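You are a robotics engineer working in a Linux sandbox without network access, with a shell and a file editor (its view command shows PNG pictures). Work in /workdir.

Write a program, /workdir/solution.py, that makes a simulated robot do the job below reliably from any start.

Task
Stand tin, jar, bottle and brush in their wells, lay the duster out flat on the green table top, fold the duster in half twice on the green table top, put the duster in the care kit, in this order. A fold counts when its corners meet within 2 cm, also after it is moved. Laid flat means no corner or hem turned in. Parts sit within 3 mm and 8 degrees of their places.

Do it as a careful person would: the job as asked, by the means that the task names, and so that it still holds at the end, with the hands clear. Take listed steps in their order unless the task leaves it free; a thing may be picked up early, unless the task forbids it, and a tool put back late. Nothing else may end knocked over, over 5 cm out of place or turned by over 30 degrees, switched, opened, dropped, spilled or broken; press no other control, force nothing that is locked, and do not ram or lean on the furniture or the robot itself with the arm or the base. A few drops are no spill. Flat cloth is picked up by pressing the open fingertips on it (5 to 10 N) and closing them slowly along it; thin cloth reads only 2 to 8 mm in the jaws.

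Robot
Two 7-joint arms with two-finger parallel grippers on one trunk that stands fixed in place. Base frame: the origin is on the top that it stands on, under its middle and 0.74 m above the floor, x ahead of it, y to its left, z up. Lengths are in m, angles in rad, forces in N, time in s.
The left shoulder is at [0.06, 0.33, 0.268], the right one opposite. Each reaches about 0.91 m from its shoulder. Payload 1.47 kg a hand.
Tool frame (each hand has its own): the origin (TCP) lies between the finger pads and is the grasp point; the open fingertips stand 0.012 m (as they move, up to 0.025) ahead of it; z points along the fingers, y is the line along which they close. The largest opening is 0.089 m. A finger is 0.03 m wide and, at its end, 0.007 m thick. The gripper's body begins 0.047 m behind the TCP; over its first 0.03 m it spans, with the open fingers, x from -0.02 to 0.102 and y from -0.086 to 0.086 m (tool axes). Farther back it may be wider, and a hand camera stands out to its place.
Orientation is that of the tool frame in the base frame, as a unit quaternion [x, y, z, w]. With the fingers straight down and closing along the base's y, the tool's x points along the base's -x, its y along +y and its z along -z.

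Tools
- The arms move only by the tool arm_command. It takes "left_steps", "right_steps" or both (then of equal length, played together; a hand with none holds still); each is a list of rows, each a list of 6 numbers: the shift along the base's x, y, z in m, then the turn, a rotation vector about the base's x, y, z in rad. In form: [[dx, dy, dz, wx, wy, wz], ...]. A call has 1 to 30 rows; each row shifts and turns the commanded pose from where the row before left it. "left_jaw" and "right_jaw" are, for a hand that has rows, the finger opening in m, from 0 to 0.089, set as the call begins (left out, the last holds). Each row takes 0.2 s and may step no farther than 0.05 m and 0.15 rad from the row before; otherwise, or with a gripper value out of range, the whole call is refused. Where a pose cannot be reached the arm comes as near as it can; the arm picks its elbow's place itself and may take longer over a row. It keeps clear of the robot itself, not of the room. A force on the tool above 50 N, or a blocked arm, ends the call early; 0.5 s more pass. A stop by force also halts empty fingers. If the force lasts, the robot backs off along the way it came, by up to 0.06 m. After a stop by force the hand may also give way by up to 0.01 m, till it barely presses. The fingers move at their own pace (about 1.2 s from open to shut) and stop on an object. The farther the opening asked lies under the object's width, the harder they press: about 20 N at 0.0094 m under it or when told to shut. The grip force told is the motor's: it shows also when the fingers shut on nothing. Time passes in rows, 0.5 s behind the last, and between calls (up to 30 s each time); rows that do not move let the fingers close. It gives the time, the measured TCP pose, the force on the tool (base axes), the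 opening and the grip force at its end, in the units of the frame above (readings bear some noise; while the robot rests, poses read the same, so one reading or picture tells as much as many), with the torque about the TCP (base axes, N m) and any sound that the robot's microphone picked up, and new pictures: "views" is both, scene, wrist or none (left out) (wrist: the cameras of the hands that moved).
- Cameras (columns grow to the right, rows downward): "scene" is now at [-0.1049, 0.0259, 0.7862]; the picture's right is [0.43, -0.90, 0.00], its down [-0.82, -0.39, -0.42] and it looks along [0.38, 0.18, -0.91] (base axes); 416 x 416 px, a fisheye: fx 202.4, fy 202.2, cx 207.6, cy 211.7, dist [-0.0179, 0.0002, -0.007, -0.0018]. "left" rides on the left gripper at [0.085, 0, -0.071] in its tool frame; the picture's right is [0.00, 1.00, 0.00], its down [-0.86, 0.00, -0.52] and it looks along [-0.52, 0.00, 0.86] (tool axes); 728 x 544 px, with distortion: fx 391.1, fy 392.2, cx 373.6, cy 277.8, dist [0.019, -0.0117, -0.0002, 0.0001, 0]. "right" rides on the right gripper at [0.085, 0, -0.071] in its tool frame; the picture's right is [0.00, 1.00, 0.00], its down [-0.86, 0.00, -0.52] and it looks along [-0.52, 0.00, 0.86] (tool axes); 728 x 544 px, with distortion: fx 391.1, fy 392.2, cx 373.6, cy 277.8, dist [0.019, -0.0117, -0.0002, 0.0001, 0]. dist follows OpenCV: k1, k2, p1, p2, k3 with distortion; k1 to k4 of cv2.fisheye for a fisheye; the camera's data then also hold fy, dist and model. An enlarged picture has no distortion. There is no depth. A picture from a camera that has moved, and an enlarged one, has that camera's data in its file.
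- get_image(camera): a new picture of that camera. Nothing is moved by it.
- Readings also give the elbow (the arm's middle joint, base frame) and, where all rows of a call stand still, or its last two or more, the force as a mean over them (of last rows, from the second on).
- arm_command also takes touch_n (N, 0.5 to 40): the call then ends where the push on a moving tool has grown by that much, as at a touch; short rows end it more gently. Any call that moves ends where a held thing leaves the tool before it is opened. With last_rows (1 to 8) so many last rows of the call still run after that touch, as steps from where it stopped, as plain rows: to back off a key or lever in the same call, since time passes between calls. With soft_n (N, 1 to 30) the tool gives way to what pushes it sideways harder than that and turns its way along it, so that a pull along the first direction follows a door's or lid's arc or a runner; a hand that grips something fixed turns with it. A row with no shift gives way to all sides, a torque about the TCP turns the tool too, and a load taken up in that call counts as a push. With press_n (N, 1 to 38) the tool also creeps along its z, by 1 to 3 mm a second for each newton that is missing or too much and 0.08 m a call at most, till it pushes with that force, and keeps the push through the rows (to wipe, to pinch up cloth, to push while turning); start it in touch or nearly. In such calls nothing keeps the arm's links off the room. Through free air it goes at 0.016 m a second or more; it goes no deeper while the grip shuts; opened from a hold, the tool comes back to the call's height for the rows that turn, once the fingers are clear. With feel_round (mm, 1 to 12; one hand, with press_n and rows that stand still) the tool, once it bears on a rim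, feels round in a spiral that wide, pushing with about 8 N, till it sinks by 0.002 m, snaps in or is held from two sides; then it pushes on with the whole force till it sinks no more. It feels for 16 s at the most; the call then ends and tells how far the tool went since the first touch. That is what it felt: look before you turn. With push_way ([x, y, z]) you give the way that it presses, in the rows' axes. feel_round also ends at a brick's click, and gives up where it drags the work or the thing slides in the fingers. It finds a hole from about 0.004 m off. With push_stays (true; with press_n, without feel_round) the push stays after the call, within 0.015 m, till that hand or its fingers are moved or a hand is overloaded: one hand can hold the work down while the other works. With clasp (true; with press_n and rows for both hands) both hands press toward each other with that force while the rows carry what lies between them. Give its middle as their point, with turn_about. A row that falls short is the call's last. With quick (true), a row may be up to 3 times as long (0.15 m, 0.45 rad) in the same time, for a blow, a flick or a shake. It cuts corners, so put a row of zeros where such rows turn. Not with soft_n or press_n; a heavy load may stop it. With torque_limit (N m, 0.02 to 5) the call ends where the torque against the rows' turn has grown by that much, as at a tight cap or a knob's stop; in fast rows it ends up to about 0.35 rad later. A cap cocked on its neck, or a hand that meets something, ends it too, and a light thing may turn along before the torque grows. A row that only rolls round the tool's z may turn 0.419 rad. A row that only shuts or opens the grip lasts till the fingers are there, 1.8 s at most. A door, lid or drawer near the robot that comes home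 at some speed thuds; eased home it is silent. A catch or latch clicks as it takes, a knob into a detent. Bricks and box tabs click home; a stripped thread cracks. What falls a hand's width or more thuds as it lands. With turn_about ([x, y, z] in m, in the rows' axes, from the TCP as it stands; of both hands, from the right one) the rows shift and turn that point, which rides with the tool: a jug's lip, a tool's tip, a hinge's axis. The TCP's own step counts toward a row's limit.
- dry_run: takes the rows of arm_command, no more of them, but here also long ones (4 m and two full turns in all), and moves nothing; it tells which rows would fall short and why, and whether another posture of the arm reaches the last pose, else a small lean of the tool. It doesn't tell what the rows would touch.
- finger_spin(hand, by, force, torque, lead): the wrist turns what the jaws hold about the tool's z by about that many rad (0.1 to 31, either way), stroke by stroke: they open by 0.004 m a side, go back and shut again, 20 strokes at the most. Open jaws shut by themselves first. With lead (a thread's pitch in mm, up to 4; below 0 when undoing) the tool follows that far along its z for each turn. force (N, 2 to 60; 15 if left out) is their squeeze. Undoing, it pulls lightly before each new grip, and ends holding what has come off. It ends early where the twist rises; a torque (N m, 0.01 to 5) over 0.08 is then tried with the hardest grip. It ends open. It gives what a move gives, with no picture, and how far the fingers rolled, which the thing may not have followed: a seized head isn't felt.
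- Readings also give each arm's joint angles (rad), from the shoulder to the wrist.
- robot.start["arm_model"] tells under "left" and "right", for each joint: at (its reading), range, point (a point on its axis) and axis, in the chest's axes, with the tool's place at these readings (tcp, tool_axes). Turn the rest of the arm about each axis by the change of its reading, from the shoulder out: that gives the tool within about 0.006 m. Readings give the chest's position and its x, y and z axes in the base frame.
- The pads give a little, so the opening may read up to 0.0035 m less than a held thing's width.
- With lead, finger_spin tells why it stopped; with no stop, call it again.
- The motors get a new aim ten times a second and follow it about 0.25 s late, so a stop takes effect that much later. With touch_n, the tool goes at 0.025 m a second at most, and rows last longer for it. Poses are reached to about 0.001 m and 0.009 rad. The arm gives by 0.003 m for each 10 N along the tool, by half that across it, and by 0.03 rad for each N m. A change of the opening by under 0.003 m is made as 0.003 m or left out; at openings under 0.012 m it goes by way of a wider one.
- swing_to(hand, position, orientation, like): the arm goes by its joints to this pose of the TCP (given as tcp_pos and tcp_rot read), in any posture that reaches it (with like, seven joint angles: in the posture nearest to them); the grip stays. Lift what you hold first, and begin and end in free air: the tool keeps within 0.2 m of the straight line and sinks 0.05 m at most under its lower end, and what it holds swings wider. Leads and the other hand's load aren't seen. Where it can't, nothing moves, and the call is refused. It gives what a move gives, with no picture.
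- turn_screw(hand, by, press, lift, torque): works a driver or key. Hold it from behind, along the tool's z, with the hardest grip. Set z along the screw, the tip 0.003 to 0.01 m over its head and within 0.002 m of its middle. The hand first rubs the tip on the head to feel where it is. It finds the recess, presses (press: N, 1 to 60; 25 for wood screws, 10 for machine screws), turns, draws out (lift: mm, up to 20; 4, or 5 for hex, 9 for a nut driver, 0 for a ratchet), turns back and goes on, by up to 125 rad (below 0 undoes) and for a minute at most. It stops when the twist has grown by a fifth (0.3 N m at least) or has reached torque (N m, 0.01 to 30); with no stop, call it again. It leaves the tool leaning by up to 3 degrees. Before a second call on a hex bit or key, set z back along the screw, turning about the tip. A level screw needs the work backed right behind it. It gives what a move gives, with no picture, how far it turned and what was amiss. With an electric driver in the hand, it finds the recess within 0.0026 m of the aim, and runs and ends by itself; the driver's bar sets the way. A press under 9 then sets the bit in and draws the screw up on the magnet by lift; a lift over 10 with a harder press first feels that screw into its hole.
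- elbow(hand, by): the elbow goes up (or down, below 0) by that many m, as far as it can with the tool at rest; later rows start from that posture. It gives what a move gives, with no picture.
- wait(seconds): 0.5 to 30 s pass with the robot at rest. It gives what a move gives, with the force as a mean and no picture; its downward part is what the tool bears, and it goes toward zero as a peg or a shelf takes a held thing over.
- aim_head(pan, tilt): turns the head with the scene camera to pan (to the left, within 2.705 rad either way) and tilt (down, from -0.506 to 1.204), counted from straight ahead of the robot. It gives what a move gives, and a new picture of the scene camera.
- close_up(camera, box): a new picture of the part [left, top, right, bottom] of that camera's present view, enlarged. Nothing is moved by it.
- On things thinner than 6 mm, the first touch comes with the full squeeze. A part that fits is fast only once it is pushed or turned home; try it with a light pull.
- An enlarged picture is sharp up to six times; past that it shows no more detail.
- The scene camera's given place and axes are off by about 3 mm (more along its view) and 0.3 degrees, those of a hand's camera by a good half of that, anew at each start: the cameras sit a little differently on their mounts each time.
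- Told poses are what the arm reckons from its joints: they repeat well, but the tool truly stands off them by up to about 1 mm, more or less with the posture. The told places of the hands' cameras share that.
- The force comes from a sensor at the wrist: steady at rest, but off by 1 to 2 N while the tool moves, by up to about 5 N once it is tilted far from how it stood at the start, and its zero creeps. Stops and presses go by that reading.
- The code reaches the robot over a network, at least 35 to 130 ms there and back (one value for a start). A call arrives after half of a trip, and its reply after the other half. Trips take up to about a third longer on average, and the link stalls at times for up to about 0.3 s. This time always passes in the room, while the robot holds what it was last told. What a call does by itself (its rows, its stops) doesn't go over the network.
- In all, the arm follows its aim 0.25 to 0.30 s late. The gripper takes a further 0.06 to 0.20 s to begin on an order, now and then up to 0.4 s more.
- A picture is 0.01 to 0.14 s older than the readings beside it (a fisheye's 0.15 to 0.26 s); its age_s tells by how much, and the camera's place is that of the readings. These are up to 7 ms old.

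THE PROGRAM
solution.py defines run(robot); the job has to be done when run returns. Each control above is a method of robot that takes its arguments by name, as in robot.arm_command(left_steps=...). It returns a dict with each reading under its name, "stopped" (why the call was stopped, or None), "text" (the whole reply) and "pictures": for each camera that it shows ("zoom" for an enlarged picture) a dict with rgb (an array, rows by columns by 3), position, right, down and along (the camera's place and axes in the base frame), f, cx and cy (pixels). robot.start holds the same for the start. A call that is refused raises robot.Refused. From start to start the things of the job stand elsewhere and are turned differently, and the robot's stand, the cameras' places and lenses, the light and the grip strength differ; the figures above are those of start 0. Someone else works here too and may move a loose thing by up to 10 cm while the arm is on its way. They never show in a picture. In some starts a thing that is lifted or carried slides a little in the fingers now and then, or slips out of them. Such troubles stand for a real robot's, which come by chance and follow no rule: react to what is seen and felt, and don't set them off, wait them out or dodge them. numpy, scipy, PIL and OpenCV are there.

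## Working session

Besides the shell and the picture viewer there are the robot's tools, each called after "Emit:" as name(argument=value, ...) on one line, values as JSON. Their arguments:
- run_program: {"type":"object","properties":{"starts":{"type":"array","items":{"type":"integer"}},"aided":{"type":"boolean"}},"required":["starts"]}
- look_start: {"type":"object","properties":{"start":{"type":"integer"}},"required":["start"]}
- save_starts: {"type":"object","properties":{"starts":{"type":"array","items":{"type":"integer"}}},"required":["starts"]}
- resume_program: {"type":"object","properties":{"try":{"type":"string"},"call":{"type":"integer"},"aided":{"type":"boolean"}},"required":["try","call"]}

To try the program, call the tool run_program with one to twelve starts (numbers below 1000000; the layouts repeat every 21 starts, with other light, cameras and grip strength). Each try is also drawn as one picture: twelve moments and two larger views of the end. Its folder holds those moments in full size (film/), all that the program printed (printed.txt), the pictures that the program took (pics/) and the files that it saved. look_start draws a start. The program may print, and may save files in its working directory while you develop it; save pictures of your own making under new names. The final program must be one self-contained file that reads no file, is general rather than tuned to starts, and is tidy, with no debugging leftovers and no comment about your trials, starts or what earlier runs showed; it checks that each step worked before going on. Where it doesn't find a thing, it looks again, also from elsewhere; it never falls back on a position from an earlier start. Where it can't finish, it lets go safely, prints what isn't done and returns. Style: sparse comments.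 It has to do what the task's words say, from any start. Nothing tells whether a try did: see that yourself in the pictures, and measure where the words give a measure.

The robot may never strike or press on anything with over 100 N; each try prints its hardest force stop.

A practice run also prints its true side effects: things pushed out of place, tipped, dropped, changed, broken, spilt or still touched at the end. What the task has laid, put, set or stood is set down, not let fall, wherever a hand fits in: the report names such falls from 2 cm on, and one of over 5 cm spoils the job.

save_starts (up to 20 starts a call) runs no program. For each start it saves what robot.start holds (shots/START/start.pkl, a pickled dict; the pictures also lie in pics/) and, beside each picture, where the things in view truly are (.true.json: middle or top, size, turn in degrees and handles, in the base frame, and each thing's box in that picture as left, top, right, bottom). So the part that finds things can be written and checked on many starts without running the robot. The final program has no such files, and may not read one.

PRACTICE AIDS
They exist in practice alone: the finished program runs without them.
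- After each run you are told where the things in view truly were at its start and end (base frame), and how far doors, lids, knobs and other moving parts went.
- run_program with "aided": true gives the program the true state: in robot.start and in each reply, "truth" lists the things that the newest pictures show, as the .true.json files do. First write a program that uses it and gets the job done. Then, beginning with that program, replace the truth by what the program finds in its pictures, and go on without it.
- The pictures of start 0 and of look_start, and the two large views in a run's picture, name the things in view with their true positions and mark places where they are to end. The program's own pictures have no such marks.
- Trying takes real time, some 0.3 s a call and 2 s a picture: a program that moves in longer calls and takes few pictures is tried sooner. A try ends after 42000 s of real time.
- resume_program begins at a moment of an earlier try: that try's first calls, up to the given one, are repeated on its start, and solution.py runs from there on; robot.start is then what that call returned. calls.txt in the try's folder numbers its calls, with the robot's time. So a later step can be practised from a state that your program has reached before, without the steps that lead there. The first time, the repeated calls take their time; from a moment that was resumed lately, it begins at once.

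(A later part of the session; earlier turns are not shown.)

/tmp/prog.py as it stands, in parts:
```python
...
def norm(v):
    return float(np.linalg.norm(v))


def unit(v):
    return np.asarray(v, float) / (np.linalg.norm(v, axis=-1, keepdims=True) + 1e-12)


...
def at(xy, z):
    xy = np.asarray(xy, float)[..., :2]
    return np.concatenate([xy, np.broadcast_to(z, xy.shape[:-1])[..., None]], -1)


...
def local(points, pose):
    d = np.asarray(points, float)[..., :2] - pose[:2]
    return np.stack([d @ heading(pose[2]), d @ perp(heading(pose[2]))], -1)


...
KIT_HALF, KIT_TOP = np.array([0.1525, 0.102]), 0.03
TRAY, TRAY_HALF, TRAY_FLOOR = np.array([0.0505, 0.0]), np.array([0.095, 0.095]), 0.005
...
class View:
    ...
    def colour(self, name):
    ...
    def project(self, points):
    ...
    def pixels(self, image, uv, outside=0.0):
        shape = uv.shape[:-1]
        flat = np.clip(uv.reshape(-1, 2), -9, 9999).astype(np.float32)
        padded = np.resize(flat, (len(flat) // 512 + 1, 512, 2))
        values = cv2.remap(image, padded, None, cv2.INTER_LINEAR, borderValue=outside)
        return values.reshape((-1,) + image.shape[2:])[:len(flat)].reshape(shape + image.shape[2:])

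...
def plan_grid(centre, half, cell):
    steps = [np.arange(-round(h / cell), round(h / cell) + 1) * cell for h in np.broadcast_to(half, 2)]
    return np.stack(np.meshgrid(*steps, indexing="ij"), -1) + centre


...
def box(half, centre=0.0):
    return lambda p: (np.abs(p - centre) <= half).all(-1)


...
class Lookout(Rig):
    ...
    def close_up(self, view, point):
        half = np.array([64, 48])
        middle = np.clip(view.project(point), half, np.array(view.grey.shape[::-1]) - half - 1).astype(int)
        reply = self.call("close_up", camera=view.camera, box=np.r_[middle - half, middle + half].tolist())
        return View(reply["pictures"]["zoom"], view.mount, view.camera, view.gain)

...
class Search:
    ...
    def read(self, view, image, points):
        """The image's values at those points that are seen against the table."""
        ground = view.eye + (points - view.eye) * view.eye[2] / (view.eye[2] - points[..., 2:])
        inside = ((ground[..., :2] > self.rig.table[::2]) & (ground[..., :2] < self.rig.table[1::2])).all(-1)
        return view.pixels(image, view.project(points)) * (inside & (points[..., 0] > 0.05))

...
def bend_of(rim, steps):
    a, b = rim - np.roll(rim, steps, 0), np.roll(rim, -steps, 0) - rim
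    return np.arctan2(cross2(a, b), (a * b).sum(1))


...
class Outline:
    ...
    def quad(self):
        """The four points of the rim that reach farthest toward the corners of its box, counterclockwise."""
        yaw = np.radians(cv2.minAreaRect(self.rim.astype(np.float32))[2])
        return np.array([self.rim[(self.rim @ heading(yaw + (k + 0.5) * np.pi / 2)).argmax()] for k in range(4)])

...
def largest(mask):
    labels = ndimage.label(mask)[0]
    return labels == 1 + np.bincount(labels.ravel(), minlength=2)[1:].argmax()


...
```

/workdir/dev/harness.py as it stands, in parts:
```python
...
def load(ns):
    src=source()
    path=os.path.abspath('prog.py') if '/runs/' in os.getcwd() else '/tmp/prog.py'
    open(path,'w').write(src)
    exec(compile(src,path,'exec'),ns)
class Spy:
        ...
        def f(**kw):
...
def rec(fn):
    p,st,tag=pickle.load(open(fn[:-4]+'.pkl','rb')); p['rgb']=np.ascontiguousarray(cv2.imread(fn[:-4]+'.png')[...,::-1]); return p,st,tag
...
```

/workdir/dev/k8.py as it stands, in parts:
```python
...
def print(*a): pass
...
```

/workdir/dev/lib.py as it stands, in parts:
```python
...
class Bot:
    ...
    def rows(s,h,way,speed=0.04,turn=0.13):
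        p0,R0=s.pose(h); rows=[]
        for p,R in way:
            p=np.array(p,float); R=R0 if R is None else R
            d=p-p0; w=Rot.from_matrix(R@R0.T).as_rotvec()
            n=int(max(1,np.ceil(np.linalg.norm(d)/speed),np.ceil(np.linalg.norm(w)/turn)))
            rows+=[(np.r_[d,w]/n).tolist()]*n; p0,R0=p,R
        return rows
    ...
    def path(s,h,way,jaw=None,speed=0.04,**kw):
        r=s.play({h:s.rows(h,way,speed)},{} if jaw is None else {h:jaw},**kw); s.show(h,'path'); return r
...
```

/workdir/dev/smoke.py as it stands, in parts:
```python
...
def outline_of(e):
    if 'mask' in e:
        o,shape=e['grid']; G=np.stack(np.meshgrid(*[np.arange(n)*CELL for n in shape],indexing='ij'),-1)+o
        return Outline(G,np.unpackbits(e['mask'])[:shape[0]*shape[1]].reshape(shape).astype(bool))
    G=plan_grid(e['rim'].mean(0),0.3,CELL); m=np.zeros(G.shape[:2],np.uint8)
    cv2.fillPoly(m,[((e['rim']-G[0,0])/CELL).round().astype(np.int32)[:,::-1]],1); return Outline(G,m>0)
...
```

```bash
cd /workdir && cat dev/pk.py; python dev/pk.py 141; cat src/40_view.py
```

```text
exec(open('/workdir/dev/smoke.py').read().split("if __name__")[0])
from harness import rec
import re
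mm=lambda v:str((np.array(v)*1000).round().astype(int).tolist()).replace(' ','')
T=[]
for d in sorted(glob.glob('/workdir/runs/'+sys.argv[1]+'_*')):
    L=pickle.load(open(d+'/log.pkl','rb')) if os.path.exists(d+'/log.pkl') else []; X=open(d+'/trace.txt').read().split('\n')
    for k,e in enumerate(L):
        if e.get('stage') in('strip','packet','tray'):
            b=L[k-1]; ops=[re.findall(r'o=([\d.]+)/',l) for l in X if l.startswith('[') and b['n']<int(l[1:].split()[0])<e['n'] and ' L n=' in l and ' R n=' in l]
            edge=0.5995 if b['table'][1]>0.57 else 0.5495; C=np.array(b['truth']['own_corners']); A=np.array(e['truth']['own_corners'])
            print(d[-3:],e['stage'],'/'.join(f'{float(v)*1000:.1f}' for v in ops[1]),*(('edge',mm(C-[edge,C[:,1].mean(),0]),'->',mm(A-A.mean(0)*[1,1,0]),round(cdist(A,A).max()*1000)) if e['stage']!='strip' else ()))
        if e.get('stage')=='packet': pk=e
        if e.get('stage')=='tray':
            for x in (pk,b,e):
                p=rec(d+'/'+x['pic'])[0]; v=View(p); g=plan_grid(outline_of(x).centre,0.11,0.00075)
                im=np.ascontiguousarray(v.pixels(p['rgb'],v.project(at(g,0.005)))[::-1,::-1]); cv2.putText(im,f"{d[-3:]} {x['n']}",(3,12),0,0.4,(255,255,255),1)
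                for j,c in enumerate(x['truth']['own_corners']): cv2.putText(im,str(j),tuple((((g[-1,-1]-c[:2])/0.00075)[::-1]+[-3,3]).astype(int).tolist()),0,0.35,(0,0,255),1)
                T.append(im)
T+=[T[0]*0]*(-len(T)%6)
cv2.imwrite('/workdir/viz/m.png',np.vstack([np.hstack(T[i:i+6]) for i in range(0,len(T),6)])[...,::-1])
190 strip 1.7/1.7
190 packet 2.1/2.1 edge [[-271,3,5],[-270,-7,5],[22,-5,9],[8,11,-16]] -> [[-6,7,3],[-6,-4,3],[-4,-16,1],[16,12,15]] 37
190 tray 10.1/2.3 edge [[0,-6,3],[11,-6,2],[22,-4,-1],[-3,15,15]] -> [[77,108,6],[-27,-36,21],[-37,-39,16],[-11,-34,6]] 186
191 strip 1.6/1.6
191 packet 2.1/2.1 edge [[20,2,-5],[23,-6,2],[-266,-6,7],[-260,9,1]] -> [[3,1,8],[-2,-6,7],[-4,-5,3],[2,9,1]] 17
191 tray 7.6/3.7 edge [[16,5,5],[21,-2,5],[19,-4,-1],[5,2,0]] -> [[-2,4,12],[1,-3,13],[2,-3,10],[-3,1,6]] 9
194 strip 1.5/1.5
194 packet 2.0/2.0 edge [[28,9,-6],[-260,-6,9],[-258,-5,13],[21,1,-1]] -> [[-1,4,9],[-4,1,8],[-2,1,8],[6,-5,8]] 12
194 tray 3.5/4.5 edge [[20,1,-1],[23,-4,-5],[22,-2,-2],[27,6,-4]] -> [[-4,-1,19],[7,1,14],[-7,-6,21],[3,5,15]] 17
197 strip 1.5/1.5
197 packet 1.9/1.9 edge [[13,5,-25],[21,-15,1],[-270,-1,3],[-266,10,2]] -> [[17,10,19],[-2,-11,6],[-9,-5,2],[-6,7,2]] 34
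197 tray 9.2/3.0 edge [[12,18,17],[26,-3,-1],[22,-9,-2],[11,-6,0]] -> [[-13,18,28],[8,-2,13],[7,-10,7],[-3,-5,6]] 40
199 strip 1.7/1.7
199 packet 9.1/1.9 edge [[21,3,-7],[-268,-5,1],[-260,-4,19],[21,6,-5]] -> [[1,-1,12],[-4,-1,1],[2,0,7],[2,0,9]] 12
199 tray 10.8/3.1 edge [[24,1,4],[12,-3,-15],[22,1,-4],[22,1,-3]] -> [[3,0,23],[-5,-3,6],[1,2,19],[0,-1,21]] 19
202 strip 1.5/1.5
202 strip 1.5/1.5
202 strip 1.5/1.5
202 strip 1.5/1.5
202 packet 2.0/2.5 edge [[17,-7,-5],[4,10,2],[-268,-1,5],[-262,-1,1]] -> [[0,-2,15],[16,13,7],[-10,-5,4],[-4,-5,1]] 32
202 tray 3.5/3.2 edge [[20,-2,10],[4,16,6],[22,-11,-3],[21,-4,-7]] -> [[6,-2,25],[-14,13,14],[2,-10,15],[6,-2,7]] 27
204 strip 1.5/1.5
204 packet 2.0/2.0 edge [[30,2,-3],[-264,-2,4],[-268,-2,1],[20,2,-3]] -> [[-2,-2,8],[-2,0,2],[-5,2,1],[8,-1,8]] 14
204 tray 2.7/3.2 edge [[24,-1,-6],[21,-2,-9],[19,-5,-11],[21,7,-5]] -> [[-3,-3,18],[1,-2,8],[2,-5,6],[-1,9,13]] 16
206 strip 1.6/1.6
206 packet 1.9/1.9 edge [[-260,-5,2],[14,9,7],[20,-2,-22],[-260,-3,1]] -> [[-7,-3,1],[12,7,3],[-1,0,9],[-4,-4,1]] 22
206 tray 9.6/3.2 edge [[17,-7,-11],[10,11,-2],[18,-2,3],[16,-3,-13]] -> [[4,-7,11],[-13,9,12],[6,-4,11],[4,2,7]] 23
207 strip 1.6/1.6
207 packet 8.0/2.6 edge [[-272,1,1],[-260,0,2],[20,-2,-6],[18,2,-4]] -> [[-5,1,1],[7,0,1],[-2,-1,7],[0,1,6]] 12
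207 tray 3.8/3.2 edge [[22,-6,-5],[22,6,-4],[25,-2,5],[23,1,3]] -> [[-1,-5,8],[-5,1,6],[5,1,13],[2,2,12]] 12
208 strip 1.6/1.6
208 packet 2.0/2.0 edge [[-260,-15,10],[14,-1,4],[24,9,-15],[-264,7,3]] -> [[-6,-12,6],[8,-6,12],[4,8,16],[-6,12,2]] 24
208 tray 3.2/2.4 edge [[23,-5,-12],[21,7,3],[9,4,13],[5,-7,0]] -> [[35,-25,11],[23,-12,18],[12,-17,20],[-68,54,7]] 130
209 strip 1.4/1.4
209 packet 10.1/2.2 edge [[22,5,-4],[-270,-2,1],[-268,-9,7],[23,8,-5]] -> [[1,-3,7],[1,2,1],[0,-1,2],[-3,3,7]] 8
209 tray 4.0/3.2 edge [[22,1,5],[16,1,-4],[19,0,-4],[16,-3,6]] -> [[-1,1,12],[4,2,6],[3,1,6],[-7,-3,13]] 14
209 strip 1.4/1.4
209 packet 10.8/2.2 edge [[13,-19,2],[16,-1,-3],[-264,3,2],[-252,18,4]] -> [[-1,-10,9],[-1,10,13],[-5,-5,1],[8,5,2]] 20
209 tray 4.0/2.9 edge [[13,-4,7],[-4,1,14],[7,-6,1],[0,9,2]] -> [[8,-2,34],[-8,-2,34],[0,-4,29],[-1,8,23]] 17
# ---------------------------------------------------------------- pictures

TABLE_GREEN = np.float32([112, 140, 117])
# Bands of log(red / green), log(blue / green) and brightness, once the table has been given its true colour.
COLOURS = {
    "table": ((-0.40, -0.11), (-0.36, -0.03), (45, 230)),
    "cream": ((0.00, 0.18), (-0.42, -0.11), (50, 330)),
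    "well": ((0.00, 0.40), (-0.70, -0.10), (15, 200)),
    "leather": ((0.18, 1.00), (-0.50, 0.00), (10, 150)),
    "label": ((-0.07, 0.09), (-0.17, 0.02), (150, 330)),
    "white": ((-0.11, 0.09), (-0.20, 0.08), (90, 330)),
    "black": ((-0.15, 0.15), (-0.20, 0.20), (-20, 145)),
    "yellow": ((-0.04, 0.24), (-1.60, -0.36), (105, 330)),
    "amber": ((0.35, 1.50), (-2.00, -0.40), (15, 125)),
    "band": ((-1.60, -0.30), (-0.70, -0.10), (15, 150)),
    "wood": ((0.095, 0.30), (-0.50, -0.18), (100, 330)),
    "tan": ((-0.04, 0.30), (-0.50, -0.07), (70, 330)),
    "orange": ((0.24, 1.20), (-2.50, -0.52), (30, 330)),
    "duster": ((0.10, 1.50), (-2.50, -0.52), (30, 330)),
    "metal": ((-0.09, 0.12), (-0.10, 0.20), (55, 330)),
    "paper": ((-0.07, 0.18), (-0.34, -0.04), (110, 330)),
    "warm": ((0.08, 1.20), (-2.50, 0.00), (30, 330)),
}


def within(value, band, soft):
    return np.clip(np.minimum(value - band[0], band[1] - value) / soft + 0.5, 0, 1)


class View:
    def __init__(self, picture, mount=np.zeros(6), camera=None, gain=None):
        axes = Rotation.from_matrix(np.array([picture[k] for k in ("right", "down", "along")]).T).as_matrix()
        self.eye, self.axes = picture["position"] + axes @ mount[:3], axes @ turned(mount[3:])
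        self.focal = np.array([picture["f"], picture.get("fy", picture["f"])])
        self.centre = np.array([picture["cx"], picture["cy"]])
        self.dist, self.fisheye = picture.get("dist", np.zeros(5)), picture.get("model") == "fisheye"
        rgb = picture["rgb"].astype(np.float32) + 1
        green = (rgb[..., 1] > 1.1 * rgb[..., 0]) & (rgb[..., 1] > 1.04 * rgb[..., 2]) & (rgb[..., 1] > 70) \
            & (rgb[..., 1] < 1.5 * rgb[..., 0])
        if gain is None:
            gain = TABLE_GREEN / np.median(rgb[green], 0) if green.mean() > 0.01 else np.ones(3, np.float32)
        self.mount, self.camera, self.gain, self.rgb = mount, camera, gain, rgb * gain
        self.grey, self.red = self.rgb.mean(2), 3 * (self.rgb[..., 0] - self.rgb[..., 1])
        r, g, b = cv2.split(cv2.GaussianBlur(self.rgb, (0, 0), 0.7))
        self.tones = np.log(r / g), np.log(b / g), (r + g + b) / 3
        self.maps, self.clear = {"any": np.ones_like(self.grey)}, np.ones_like(self.grey)

    def behind(self, spheres):
        """The same view, with what these spheres hide left out."""
        view, turns = copy.copy(self), np.linspace(0, 2 * np.pi, 12, endpoint=False)[:, None]
        view.clear = self.clear.copy()
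        for sphere in spheres:
            way = sphere[:3] - self.eye
            if norm(way) > 1.2 * sphere[3] and way @ self.axes[:, 2] > 0.3 * norm(way):
                a = unit(np.cross(way, self.axes[:, 0] + 0.01))
                rim = sphere[:3] + 1.1 * sphere[3] * (np.cos(turns) * a + np.sin(turns) * np.cross(unit(way), a))
                cv2.fillConvexPoly(view.clear, self.project(rim).clip(-3000, 3000).round().astype(np.int32), 0.0)
        return view

    def colour(self, name):
        if name not in self.maps:
            if name.startswith("not "):
                self.maps[name] = 1 - self.colour(name[4:])
            else:
                bands = zip(self.tones, COLOURS[name], (0.05, 0.07, 30))
                self.maps[name] = np.prod([within(*band) for band in bands], 0)
        return self.maps[name]

    def project(self, points):
        c, k = (np.asarray(points, float) - self.eye) @ self.axes, self.dist
        if self.fisheye:
            r = np.hypot(c[..., :1], c[..., 1:2]) + 1e-12
            t = np.minimum(np.arctan2(r, c[..., 2:]), 1.6)
            n = c[..., :2] / r * t * np.polyval([k[3], k[2], k[1], k[0], 1], t * t)
        else:
            n = c[..., :2] / np.maximum(c[..., 2:], 1e-4)
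            r2 = np.minimum((n * n).sum(-1, keepdims=True), 2.5)
            tangential = np.array([k[3], k[2]])
            n = n * (np.polyval([k[4], k[1], k[0], 1], r2) + 2 * (n @ tangential)[..., None]) + r2 * tangential
        return n * self.focal + self.centre

    def pixels(self, image, uv, outside=0.0):
        shape = uv.shape[:-1]
        flat = np.clip(uv.reshape(-1, 2), -9, 9999).astype(np.float32)
        padded = np.resize(flat, (len(flat) // 512 + 1, 512, 2))
        values = cv2.remap(image, padded, None, cv2.INTER_LINEAR, borderValue=outside)
        return values.reshape((-1,) + image.shape[2:])[:len(flat)].reshape(shape + image.shape[2:])

    def sample(self, name, points):
        """How far the points have this colour, and how far they are in sight."""
        uv = self.project(points)
        seen = self.pixels(self.clear, uv)
        return self.pixels(self.colour(name), uv) * seen, seen


class Edge:
    """A line on a thing, with the way to its brighter (or redder) side and the colours on either side."""

    def __init__(self, points, toward, bright, dark, shown=True, red=False):
        keep = np.broadcast_to(shown, len(points))
        self.points, self.along = points[keep], unit(np.gradient(points, axis=0))[keep]
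        self.toward = np.broadcast_to(toward, points.shape)[keep]
        self.bright, self.dark, self.red = bright, dark, red

    def seek(self, view, p, R, reach):
        """Model points in sight, their normals in the picture, where the edge lies and whether it was found."""
        world = self.points @ R.T + p
        uv = view.project(world)
        along = unit(view.project(world + 1e-4 * self.along @ R.T) - uv)
        normal = perp(along)
        normal *= np.sign(((view.project(world + 1e-4 * self.toward @ R.T) - uv) * normal).sum(1))[:, None]
        offsets = np.arange(-reach - 4, reach + 4.1, 0.5)
        across = uv[:, None] + offsets[:, None] * normal[:, None]
        clear = view.pixels(view.clear, across)[:, np.abs(offsets) <= 4].min(1) > 0.99
        profile = sum(view.pixels(view.red if self.red else view.grey, across + k * along[:, None]) for k in (-1.5, 0, 1.5)) / 3
        stroke = self.dark == "stroke"
        slope = ndimage.gaussian_filter1d(profile, 2.0, axis=1, order=1 + stroke, mode="nearest") * (1 + 3 * stroke)
        probe = int(np.clip(0.004 * view.focal[0] / norm(world[0] - view.eye), 4, 6))
        score = np.sqrt(np.maximum(slope, 0)) * np.roll(view.pixels(view.colour(self.bright), across), -probe, 1)
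        score *= np.roll(view.pixels(view.colour(self.bright if stroke else self.dark), across), probe, 1)
        score *= (slope >= np.roll(slope, 1, 1)) & (slope >= np.roll(slope, -1, 1)) & (np.abs(offsets) <= reach)
        best = (score * (1 - 0.4 * np.abs(offsets) / reach)).argmax(1).clip(1, len(offsets) - 2)
        rows = np.arange(len(uv))
        a, b, c = (slope[rows, best + k] for k in (-1, 0, 1))
        offset = offsets[best] + 0.25 * np.clip((a - c) / (a - 2 * b + c - 1e-9), -1, 1)
        found = (score[rows, best] > 0.6) & (b > 0.8)
        return [v[clear] for v in (self.points, normal, uv + offset[:, None] * normal, found)]


def fit_edges(view, model, p, R, spread, reaches=(14, 6, 3), axes=np.eye(3)):
    """Refine a pose by a model's edges. Gives the pose, the share of edge points in sight that agree, their count."""
    def pose(x):
        return p + axes @ x[:3], turned(axes @ x[3:]) @ R

    def misses(x):
        q, S = pose(x)
        return ((view.project(points[found] @ S.T + q) - targets[found]) * normals[found]).sum(1)

    x, spread = np.zeros(6), np.asarray(spread, float)
    for reach in reaches:
        q, S = pose(x)
        parts = [edge.seek(view, q, S, reach) for edge in model((view.eye - q) @ S) if len(edge.points)]
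        points, normals, targets, found = (np.concatenate(part) for part in zip(*parts))
        if found.sum() < 8:
            return p, R, 0.0, 0
        for _ in range(6):
            miss = misses(x)
            J = np.array([(misses(x + 1e-6 * e) - miss) / 1e-6 for e in np.eye(6)]).T
            weight = 1 / (miss ** 2 + (reach / 5) ** 2)
            x = x - np.linalg.solve(J.T * weight @ J + np.diag(spread ** -2), J.T * weight @ miss + x / spread ** 2)
    agree = int((np.abs(misses(x)) < 1.5).sum())
    return *pose(x), agree / len(found), agree


def plan_grid(centre, half, cell):
    steps = [np.arange(-round(h / cell), round(h / cell) + 1) * cell for h in np.broadcast_to(half, 2)]
    return np.stack(np.meshgrid(*steps, indexing="ij"), -1) + centre


def match(view, patches, size, yaws, grid, base=0.0, count=3):
    """The best places (score, x, y, yaw) for a pattern of patches, each given as (height, colour, outline test)."""
    cell = grid[1, 0, 0] - grid[0, 0, 0]
    offsets, score = plan_grid(0.0, size, cell), np.ones((len(yaws),) + grid.shape[:2], np.float32)
    for z, colour, covers in patches:
        hits, seen = view.sample(colour, at(grid, base + z))
        for k, yaw in enumerate(yaws):
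            kernel = covers(local(offsets, np.array([0, 0, yaw]))).astype(np.float32)
            hit, shown = (cv2.filter2D(m, -1, kernel / kernel.sum(), borderType=cv2.BORDER_CONSTANT) for m in (hits, seen))
            score[k] *= np.maximum(hit, 0) / np.maximum(shown, 0.6)
    best, places = score.max(0), []
    for _ in range(count):
        i = np.unravel_index(best.argmax(), best.shape)
        places.append((float(best[i]), np.r_[grid[i], yaws[score[:, i[0], i[1]].argmax()]]))
        best[np.linalg.norm(grid - grid[i], axis=-1) < 0.025] = 0
    return places
```

```bash
cd /workdir && for d in runs/141_*; do echo $d; grep -h "^## " $d/trace.txt | grep -E "CHECK|FLAT|the |Stopped|END" | cut -c1-150; done
```

```text
runs/141_start190
## FLAT n= 490 2036
## CHECK strip n= 543 excess [ 4. 13.] fill 1.04 spread [2,2] true [10,18] True 2202
## CHECK packet n= 584 excess [ 6. 14.] fill 1.07 spread [13] true [37] True 2373
## CHECK tray n= 640 excess [-4.  1.] fill 0.83 spread [1] true [186] True 2677
## END 2684
runs/141_start191
## the jar is not between the fingers
## the jar is not between the fingers
## FLAT n= 303 1061
## CHECK strip n= 353 excess [ 5. 17.] fill 1.05 spread [2,2] true [18,9] True 1263
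## CHECK packet n= 401 excess [7. 8.] fill 1.08 spread [3] true [17] True 1466
## CHECK tray n= 457 excess [5. 5.] fill 1.03 spread [1] true [9] True 1812
## Stopped: time. Not done: the duster laid flat, folded twice and put in the kit; the last check of the wells.
## END 4151
runs/141_start194
## FLAT n= 430 1881
## CHECK strip n= 477 excess [ 5. 11.] fill 1.05 spread [2,11] true [6,11] True 2030
## CHECK packet n= 518 excess [ 5. 14.] fill 1.09 spread [12] true [12] True 2188
## CHECK tray n= 568 excess [-16.   5.] fill 0.86 spread [37] true [17] False 2479
## END 2486
runs/141_start197
## no way to take the brush
## no way to take the brush
## no way to take the brush
## no way to take the brush
## FLAT n= 854 3327
## CHECK strip n= 914 excess [ 9. 18.] fill 1.09 spread [2,21] true [12,21] False 3543
## CHECK packet n= 955 excess [10. 13.] fill 1.14 spread [10] true [34] True 3702
## CHECK tray n= 1011 excess [ 7. 10.] fill 1.06 spread [7] true [40] True 3986
## END 3996
runs/141_start199
## the hands cannot get at the duster's corners
## FLAT n= 393 1675
## CHECK strip n= 436 excess [5. 9.] fill 1.04 spread [3,3] true [20,4] True 1838
## CHECK packet n= 485 excess [2. 8.] fill 1.07 spread [4] true [12] True 1991
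## CHECK tray n= 540 excess [1. 6.] fill 1.0 spread [1] true [19] True 2304
## END 2315
runs/141_start200
## the jar is not between the fingers
## the jar slipped from the fingers
## the jar is not between the fingers
## the jar is not between the fingers
## the jar is not between the fingers
## the jar is not between the fingers
## the jar is not between the fingers
## the jar is not between the fingers
## the jar is not between the fingers
## the jar is not between the fingers
## the jar is not between the fingers
## the jar is not between the fingers
## the jar is not between the fingers
## the jar is not between the fingers
## the jar is not between the fingers
## Stopped: the jar is not in its well. Not done: the jar in its well; the bottle in its well; the brush in its well; checking the wells; the duster l
## END 1100
runs/141_start202
## the tin is not between the fingers
## FLAT n= 299 1392
## CHECK strip n= 336 excess [ 4. 10.] fill 1.05 spread [3,16] true [3,23] False 1543
## the duster's corners do not meet
## FLAT n= 517 2136
## CHECK strip n= 555 excess [ 3. 13.] fill 1.04 spread [26,2] true [36,6] False 2277
## the duster's corners do not meet
## FLAT n= 682 2745
## CHECK strip n= 725 excess [ 3. 11.] fill 1.04 spread [2,27] true [5,35] False 2891
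## the duster's corners do not meet
## FLAT n= 1018 4250
## CHECK strip n= 1058 excess [ 6. 18.] fill 1.06 spread [2,23] true [8,21] False 4403
## CHECK packet n= 1118 excess [ 7. 11.] fill 1.09 spread [7] true [32] True 4611
## CHECK tray n= 1171 excess [-1.  5.] fill 0.97 spread [8] true [27] True 4888
## END 4896
runs/141_start204
## FLAT n= 428 1761
## CHECK strip n= 478 excess [5. 9.] fill 1.05 spread [2,2] true [2,9] True 1913
## CHECK packet n= 548 excess [5. 9.] fill 1.08 spread [6] true [14] True 2121
## CHECK tray n= 596 excess [3. 5.] fill 1.02 spread [2] true [16] True 2376
## END 2383
runs/141_start206
## the jar is not between the fingers
## FLAT n= 417 1797
## CHECK strip n= 465 excess [ 9. 15.] fill 1.06 spread [2,12] true [2,21] True 1951
## CHECK packet n= 541 excess [ 8. 10.] fill 1.11 spread [3] true [22] True 2184
## CHECK tray n= 600 excess [4. 8.] fill 1.0 spread [42] true [23] False 2516
## the duster's corners do not meet
## Stopped: time. Not done: the duster laid flat, folded twice and put in the kit; the last check of the wells.
## END 4267
runs/141_start207
## the tin is not where it was
## the tin is not between the fingers
## FLAT n= 670 2601
## CHECK strip n= 709 excess [ 5. 16.] fill 1.05 spread [2,5] true [13,6] True 2728
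## CHECK packet n= 752 excess [5. 9.] fill 1.08 spread [1] true [12] True 2904
## CHECK tray n= 795 excess [-9.  4.] fill 0.91 spread [46] true [12] False 3164
## END 3171
runs/141_start208
## the brush is not between the fingers
## the hands cannot get at the duster's corners
## FLAT n= 883 3554
## CHECK strip n= 934 excess [ 7. 16.] fill 1.04 spread [25,26] true [21,19] False 3725
## CHECK packet n= 997 excess [ 9. 12.] fill 1.11 spread [1] true [24] True 3933
## CHECK tray n= 1069 excess [12. 15.] fill 1.08 spread [2] true [130] True 4341
## END 4350
runs/141_start209
## the brush slipped from the fingers
## FLAT n= 288 1238
## CHECK strip n= 331 excess [ 4. 10.] fill 1.04 spread [2,2] true [9,4] True 1424
## CHECK packet n= 380 excess [7. 7.] fill 1.07 spread [7] true [8] True 1624
## CHECK tray n= 433 excess [6. 8.] fill 1.04 spread [11] true [14] True 1915
## FLAT n= 664 3036
## CHECK strip n= 712 excess [ 4. 16.] fill 1.03 spread [14,3] true [20,19] True 3198
## CHECK packet n= 780 excess [6. 8.] fill 1.08 spread [2] true [20] True 3448
## CHECK tray n= 836 excess [1. 7.] fill 1.01 spread [1] true [17] True 3729
## END 3736
```

```bash
cd /workdir && python dev/zm.py 141 && python -c "
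import cv2; print(cv2.imread('viz/m.png').shape)"
```

```text
(1805, 1805, 3)
```

View /workdir/viz/m.png

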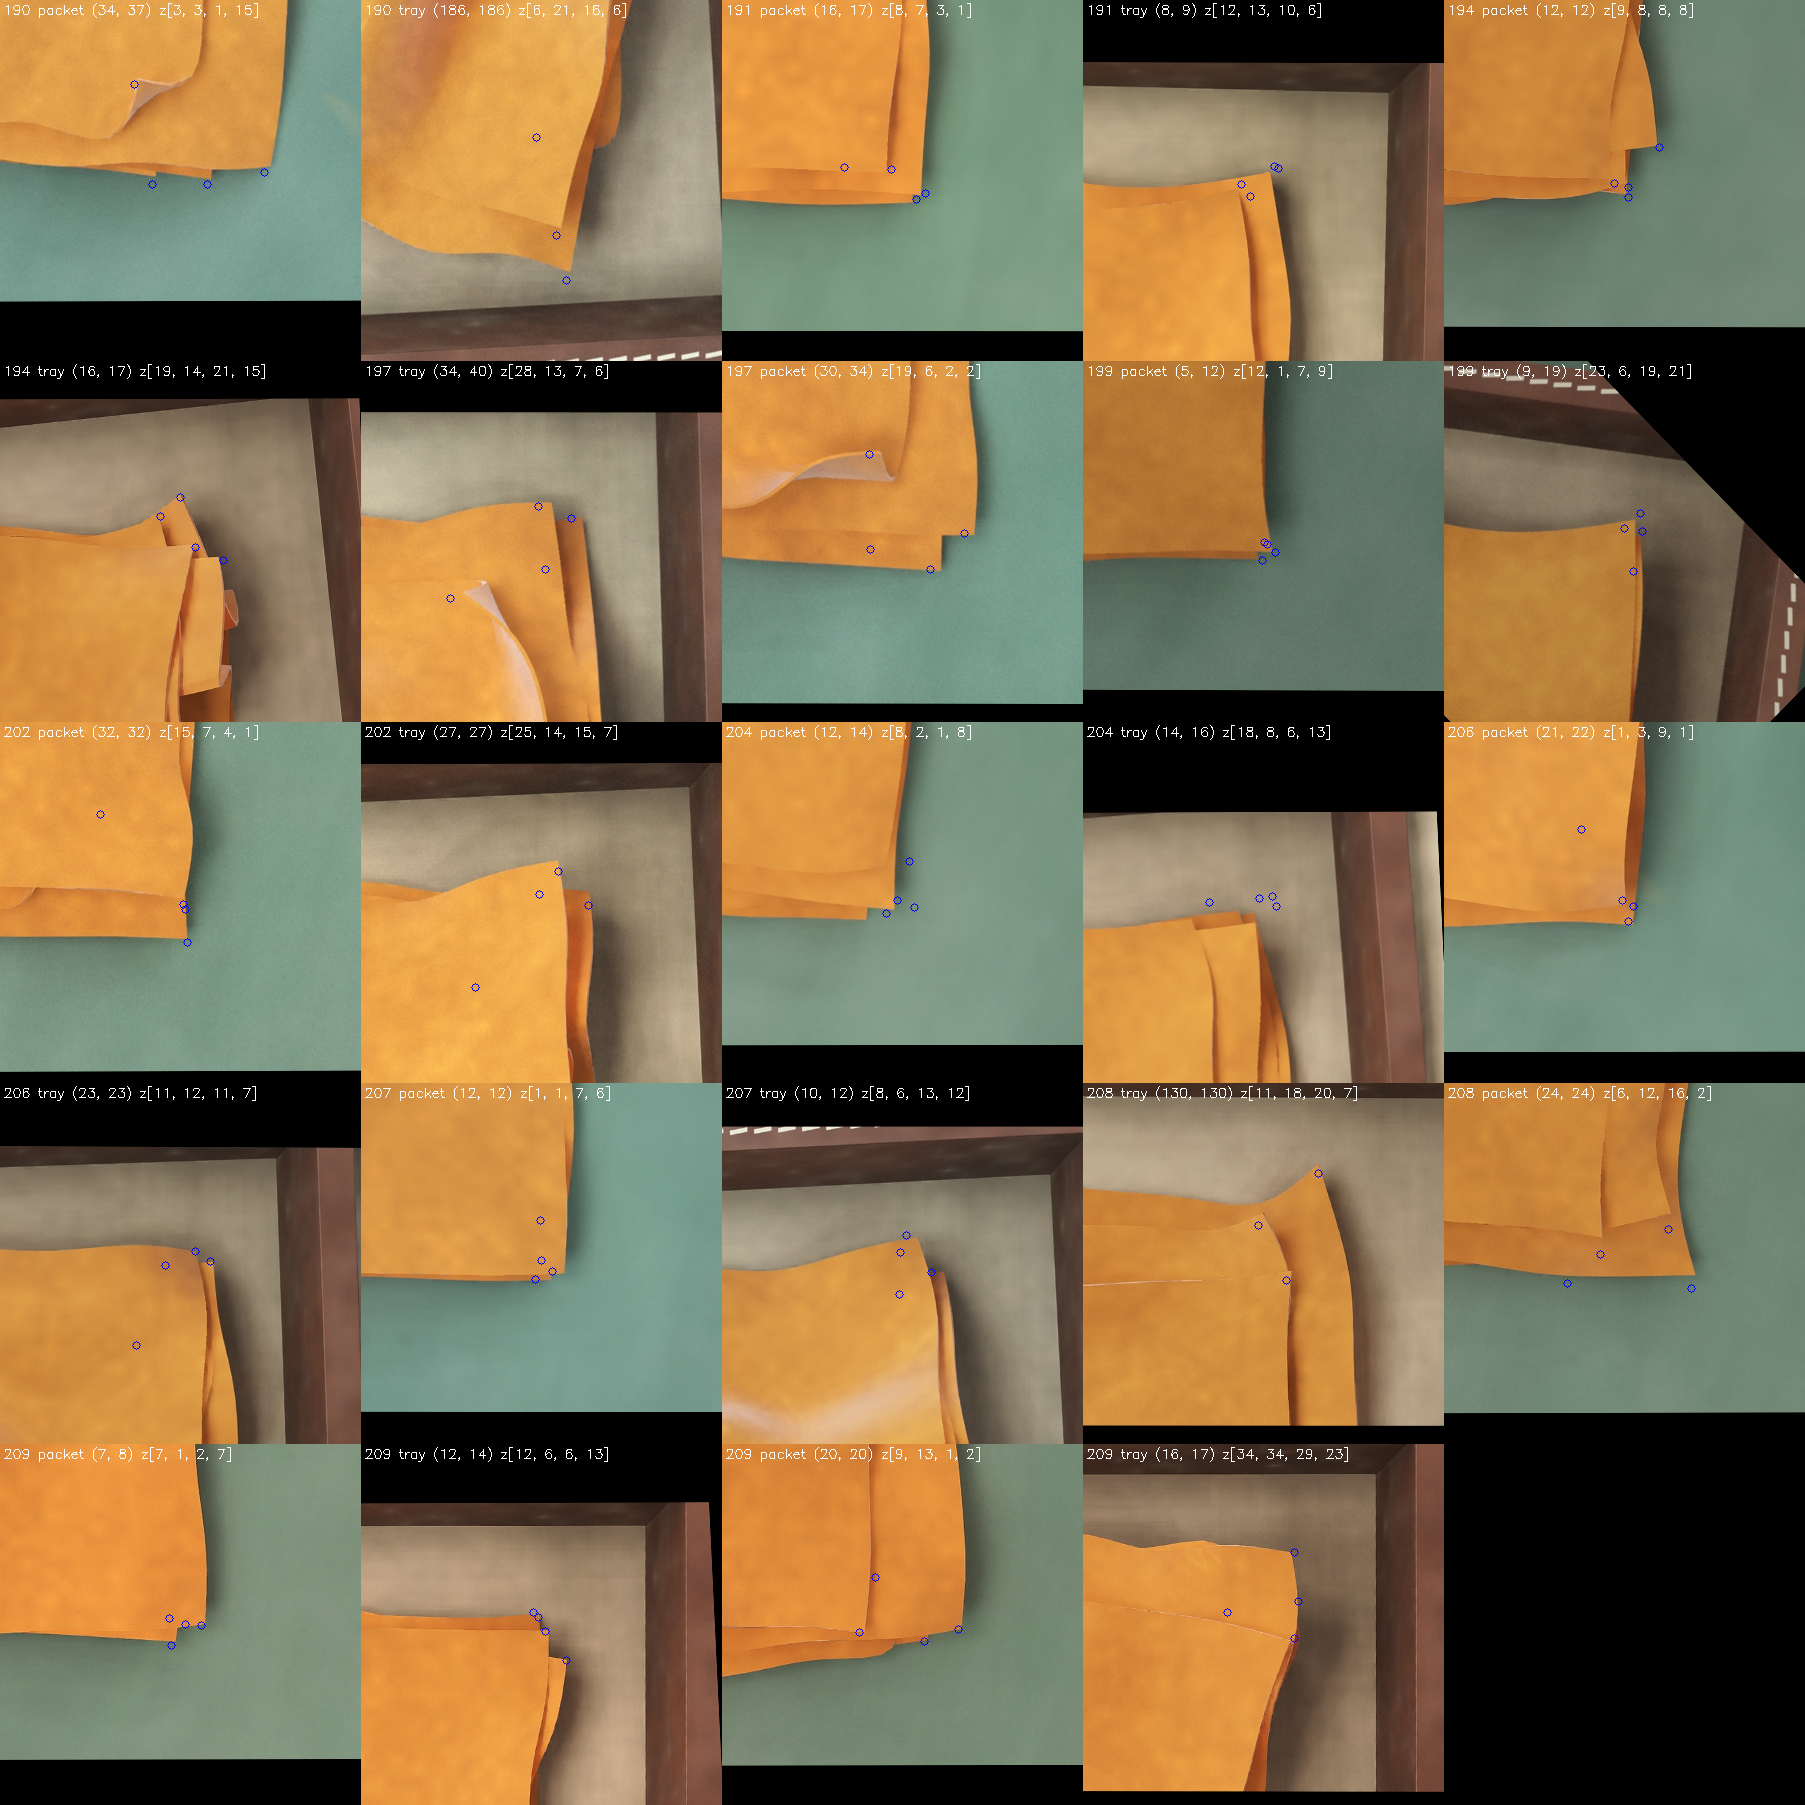

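```bash
cd /workdir && cat > dev/zc.py <<'EOF'
# cache of corner close-ups
exec(open('/workdir/dev/smoke.py').read().split("if __name__")[0])
from harness import rec
def zcases(pat):
    for d in sorted(glob.glob(f'/workdir/runs/{pat}')):
        if not os.path.exists(d+'/log.pkl'): continue
        Z={int(f.split('/')[-1].split('_')[0]):f for f in glob.glob(d+'/rec/*_zoom.png')}
        for e in pickle.load(open(d+'/log.pkl','rb')):
            if e.get('stage') not in ('strip','packet','tray'): continue
            for n in sorted(n for n in Z if 0<n-e['n']<=4):
                p=rec(Z[n])[0]; v=View(p); mid=np.r_[(np.array(p['rgb'].shape[1::-1])/2-v.centre)/v.focal,1]@v.axes.T; near=(v.eye+mid*(0.006-v.eye[2])/mid[2])[:2]
                C=np.array(e['truth']['own_corners']); P=C[np.argsort(cdist([near],C[:,:2])[0])[:2 if e['stage']=='strip' else 4]]
                o=outline_of(e); o.view=View(rec(d+'/'+e['pic'])[0])
                class R: kit=e['kit']; close_up=Lookout.close_up; call=lambda s,*a,p=p,**k:{'pictures':{'zoom':p}}
                yield d[-3:],e['stage'],R(),o,near,P
if __name__=='__main__':
    out_=[]
    for name,stage,rig,outline,near,P in zcases(sys.argv[1]):
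        corner = min(outline.quad(), key=lambda point: norm(point - near))
        out, height = unit(corner - outline.centre), 0.006 + TRAY_FLOOR * box(KIT_HALF)(local(corner, rig.kit))
        view, grid = rig.close_up(outline.view, at(corner - 0.018 * out, height)), plan_grid(corner - 0.018 * out, 0.03, 0.0002)
        uv = view.project(at(grid, height)); Q=view.eye+(P-view.eye)*(height-view.eye[2])/(P[:,2:]-view.eye[2])
        out_.append(dict(name=name,stage=stage,grid=grid,out=out,corner=corner,quad=outline.quad(),rgb=view.pixels(view.rgb,uv),duster=view.pixels(view.colour('duster'),uv),clear=view.pixels(view.clear,uv),P=P,Q=Q[:,:2]))
    pickle.dump(out_,open('/tmp/zc.pkl','wb')); print(len(out_),collections.Counter(c['stage'] for c in out_))
EOF
python dev/zc.py '14[01]_*'
```

```text
66 Counter({'strip': 30, 'packet': 19, 'tray': 17})
```

```bash
cd /workdir && cat > dev/zd.py <<'EOF'
exec(open('/workdir/dev/smoke.py').read().split("if __name__")[0])
Z=pickle.load(open('/tmp/zc.pkl','rb'))
def lines_in(image):
    offsets=plan_grid(0.0,24,1); R=[]
    for yaw in np.arange(24)*np.pi/24:
        along,across=np.moveaxis(local(offsets,np.array([0,0,yaw])),-1,0)
        k=np.exp(-along**2/200-across**2/18)*np.exp(0.7j*across); env=np.abs(k); k-=env*k.sum()/env.sum()
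        R.append(np.hypot(*(cv2.filter2D(image,-1,part/env.sum()) for part in (k.real,k.imag))))
    return np.max(R,0)
if __name__=='__main__':
    T=[]
    for c in [c for c in Z if c['stage']!='strip'][int(sys.argv[1]):int(sys.argv[2])]:
        cloth=ndimage.binary_fill_holes(largest(ndimage.gaussian_filter(c['duster'],1.5)>0.5))
        s=lines_in(np.log(c['rgb'].mean(2)+1)); m=np.median(s[cloth])
        im=np.dstack([np.clip(s/m*40,0,255)]*3).astype(np.uint8); im[...,0][s>3*m]=255
        im=np.ascontiguousarray(im[::-1,::-1]); cv2.putText(im,f"{c['name']} {c['stage']} {m*1e4:.1f}",(3,14),0,0.45,(0,255,255),1); T.append(im)
    T+=[T[0]*0]*(-len(T)%6)
    cv2.imwrite('/workdir/viz/m.png',np.vstack([np.hstack(T[i:i+6]) for i in range(0,len(T),6)])[...,::-1])
EOF
python dev/zd.py 6 36
```

```text
(no output)
```

View /workdir/viz/m.png

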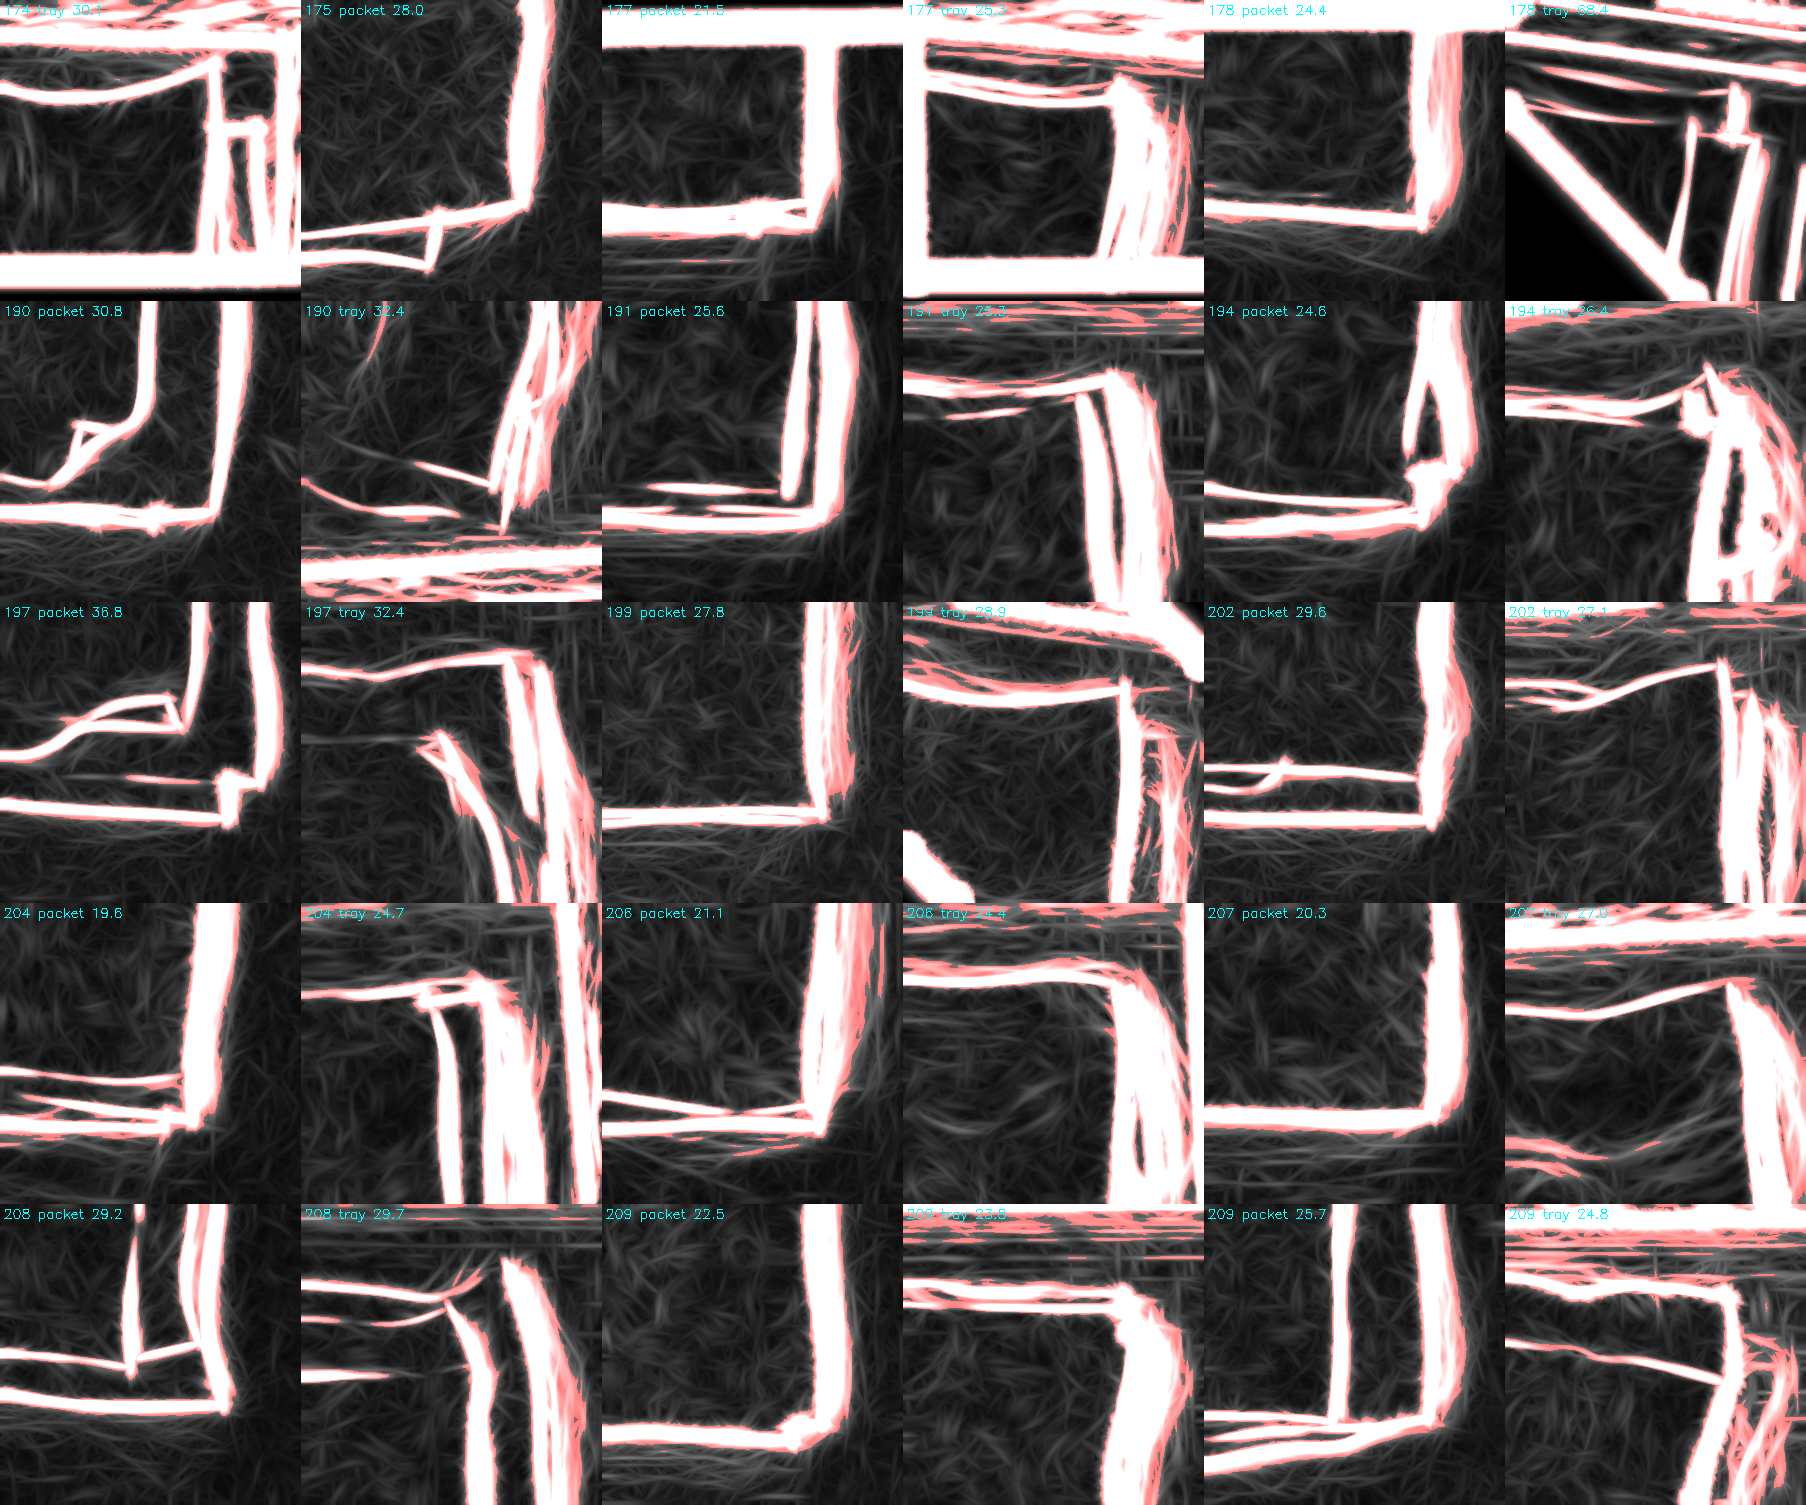

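```bash
cd /workdir && cat > dev/ze.py <<'EOF'
exec(open('/workdir/dev/zd.py').read().split("\nif __name__")[0])
T=[]; rows=[]
sel=[c for c in Z if (c['stage']=='strip')==(sys.argv[1]=='s')]
for c in sel:
    grid,out=c['grid'],c['out']
    cloth=ndimage.binary_fill_holes(largest(ndimage.gaussian_filter(c['duster'],1.5)>0.5))
    seen=ndimage.binary_erosion(c['clear']>0.99,np.ones((3,3)),iterations=24,border_value=1)
    s=lines_in(np.log(c['rgb'].mean(2)+1))
    hems=seen&(~cloth|(s>np.maximum(4*np.median(s[cloth&seen]),0.8*ndimage.maximum_filter(s,7))))
    offsets=plan_grid(0.0,0.03,0.0002); wedge=(unit(offsets)@out<-0.84)&(offsets@out>-0.028)
    free=cloth&(cv2.filter2D(hems.astype(np.float32),-1,wedge.astype(np.float32),borderType=cv2.BORDER_CONSTANT)<15)
    top=grid[free]; top=top[(top@out).argmax()]
    rim = max(cv2.findContours(cloth.astype(np.uint8), cv2.RETR_EXTERNAL, cv2.CHAIN_APPROX_NONE)[0], key=len)[:, 0, ::-1]
    bend = bend_of(rim, 10) * ndimage.binary_erosion(seen,iterations=12)[tuple(rim.T)]
    sharp = rim[(bend > 0.85) & (bend == ndimage.maximum_filter1d(bend, 15, mode="wrap"))]
    ends=np.vstack([grid[tuple(sharp.T)],grid[cloth][(grid[cloth]@out).argmax()],top]); sp=cdist(ends,ends).max()
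    P=c['P']; rows.append((c['name'],c['stage'],round(sp*1000),round(cdist(P[:,:2],P[:,:2]).max()*1000),round(cdist(P,P).max()*1000)))
    im=np.clip(c['rgb'],0,255).astype(np.uint8); im[hems&cloth]=(120,0,0); px=lambda q:tuple(((q-grid[0,0])/0.0002)[::-1].round().astype(int).tolist())
    for q in c['Q']: cv2.circle(im,px(q),4,(0,0,255),1)
    for q in ends: cv2.drawMarker(im,px(q),(255,255,255),cv2.MARKER_CROSS,9)
    im=np.ascontiguousarray(im[::-1,::-1]); cv2.putText(im,' '.join(map(str,rows[-1])),(3,14),0,0.5,(0,255,255),1); T.append(im)
T+=[T[0]*0]*(-len(T)%6)
cv2.imwrite('/workdir/viz/m.png',np.vstack([np.hstack(T[i:i+6]) for i in range(0,len(T),6)])[...,::-1])
print(' '.join(f'{r[2]}>{r[3]}/{r[4]}' for r in sorted(rows,key=lambda r:r[2])))
EOF
python dev/ze.py s; python dev/ze.py p
```

```text
1>1/2 2>10/10 2>12/12 3>2/2 4>3/6 4>3/3 4>7/8 4>9/9 4>13/13 4>6/6 5>6/20 5>3/4 5>4/5 6>14/18 6>17/18 6>8/9 6>5/6 6>6/9 6>4/4 6>19/19 10>11/11 14>21/21 15>20/20 20>19/23 21>21/21 23>21/21 25>17/21 26>36/36 29>34/35 34>17/19
0>12/12 1>6/9 1>9/19 2>8/9 3>5/12 3>21/22 6>10/16 6>16/17 6>8/9 7>25/25 7>9/10 7>32/32 7>7/8 8>15/20 8>186/186 9>27/27 11>12/12 11>12/14 11>14/16 11>12/14 13>12/15 13>14/14 15>18/21 16>16/17 16>16/17 18>20/20 19>26/26 19>24/24 20>34/40 20>130/130 23>29/29 23>34/37 23>30/34 25>10/12 37>16/17 41>23/23
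```

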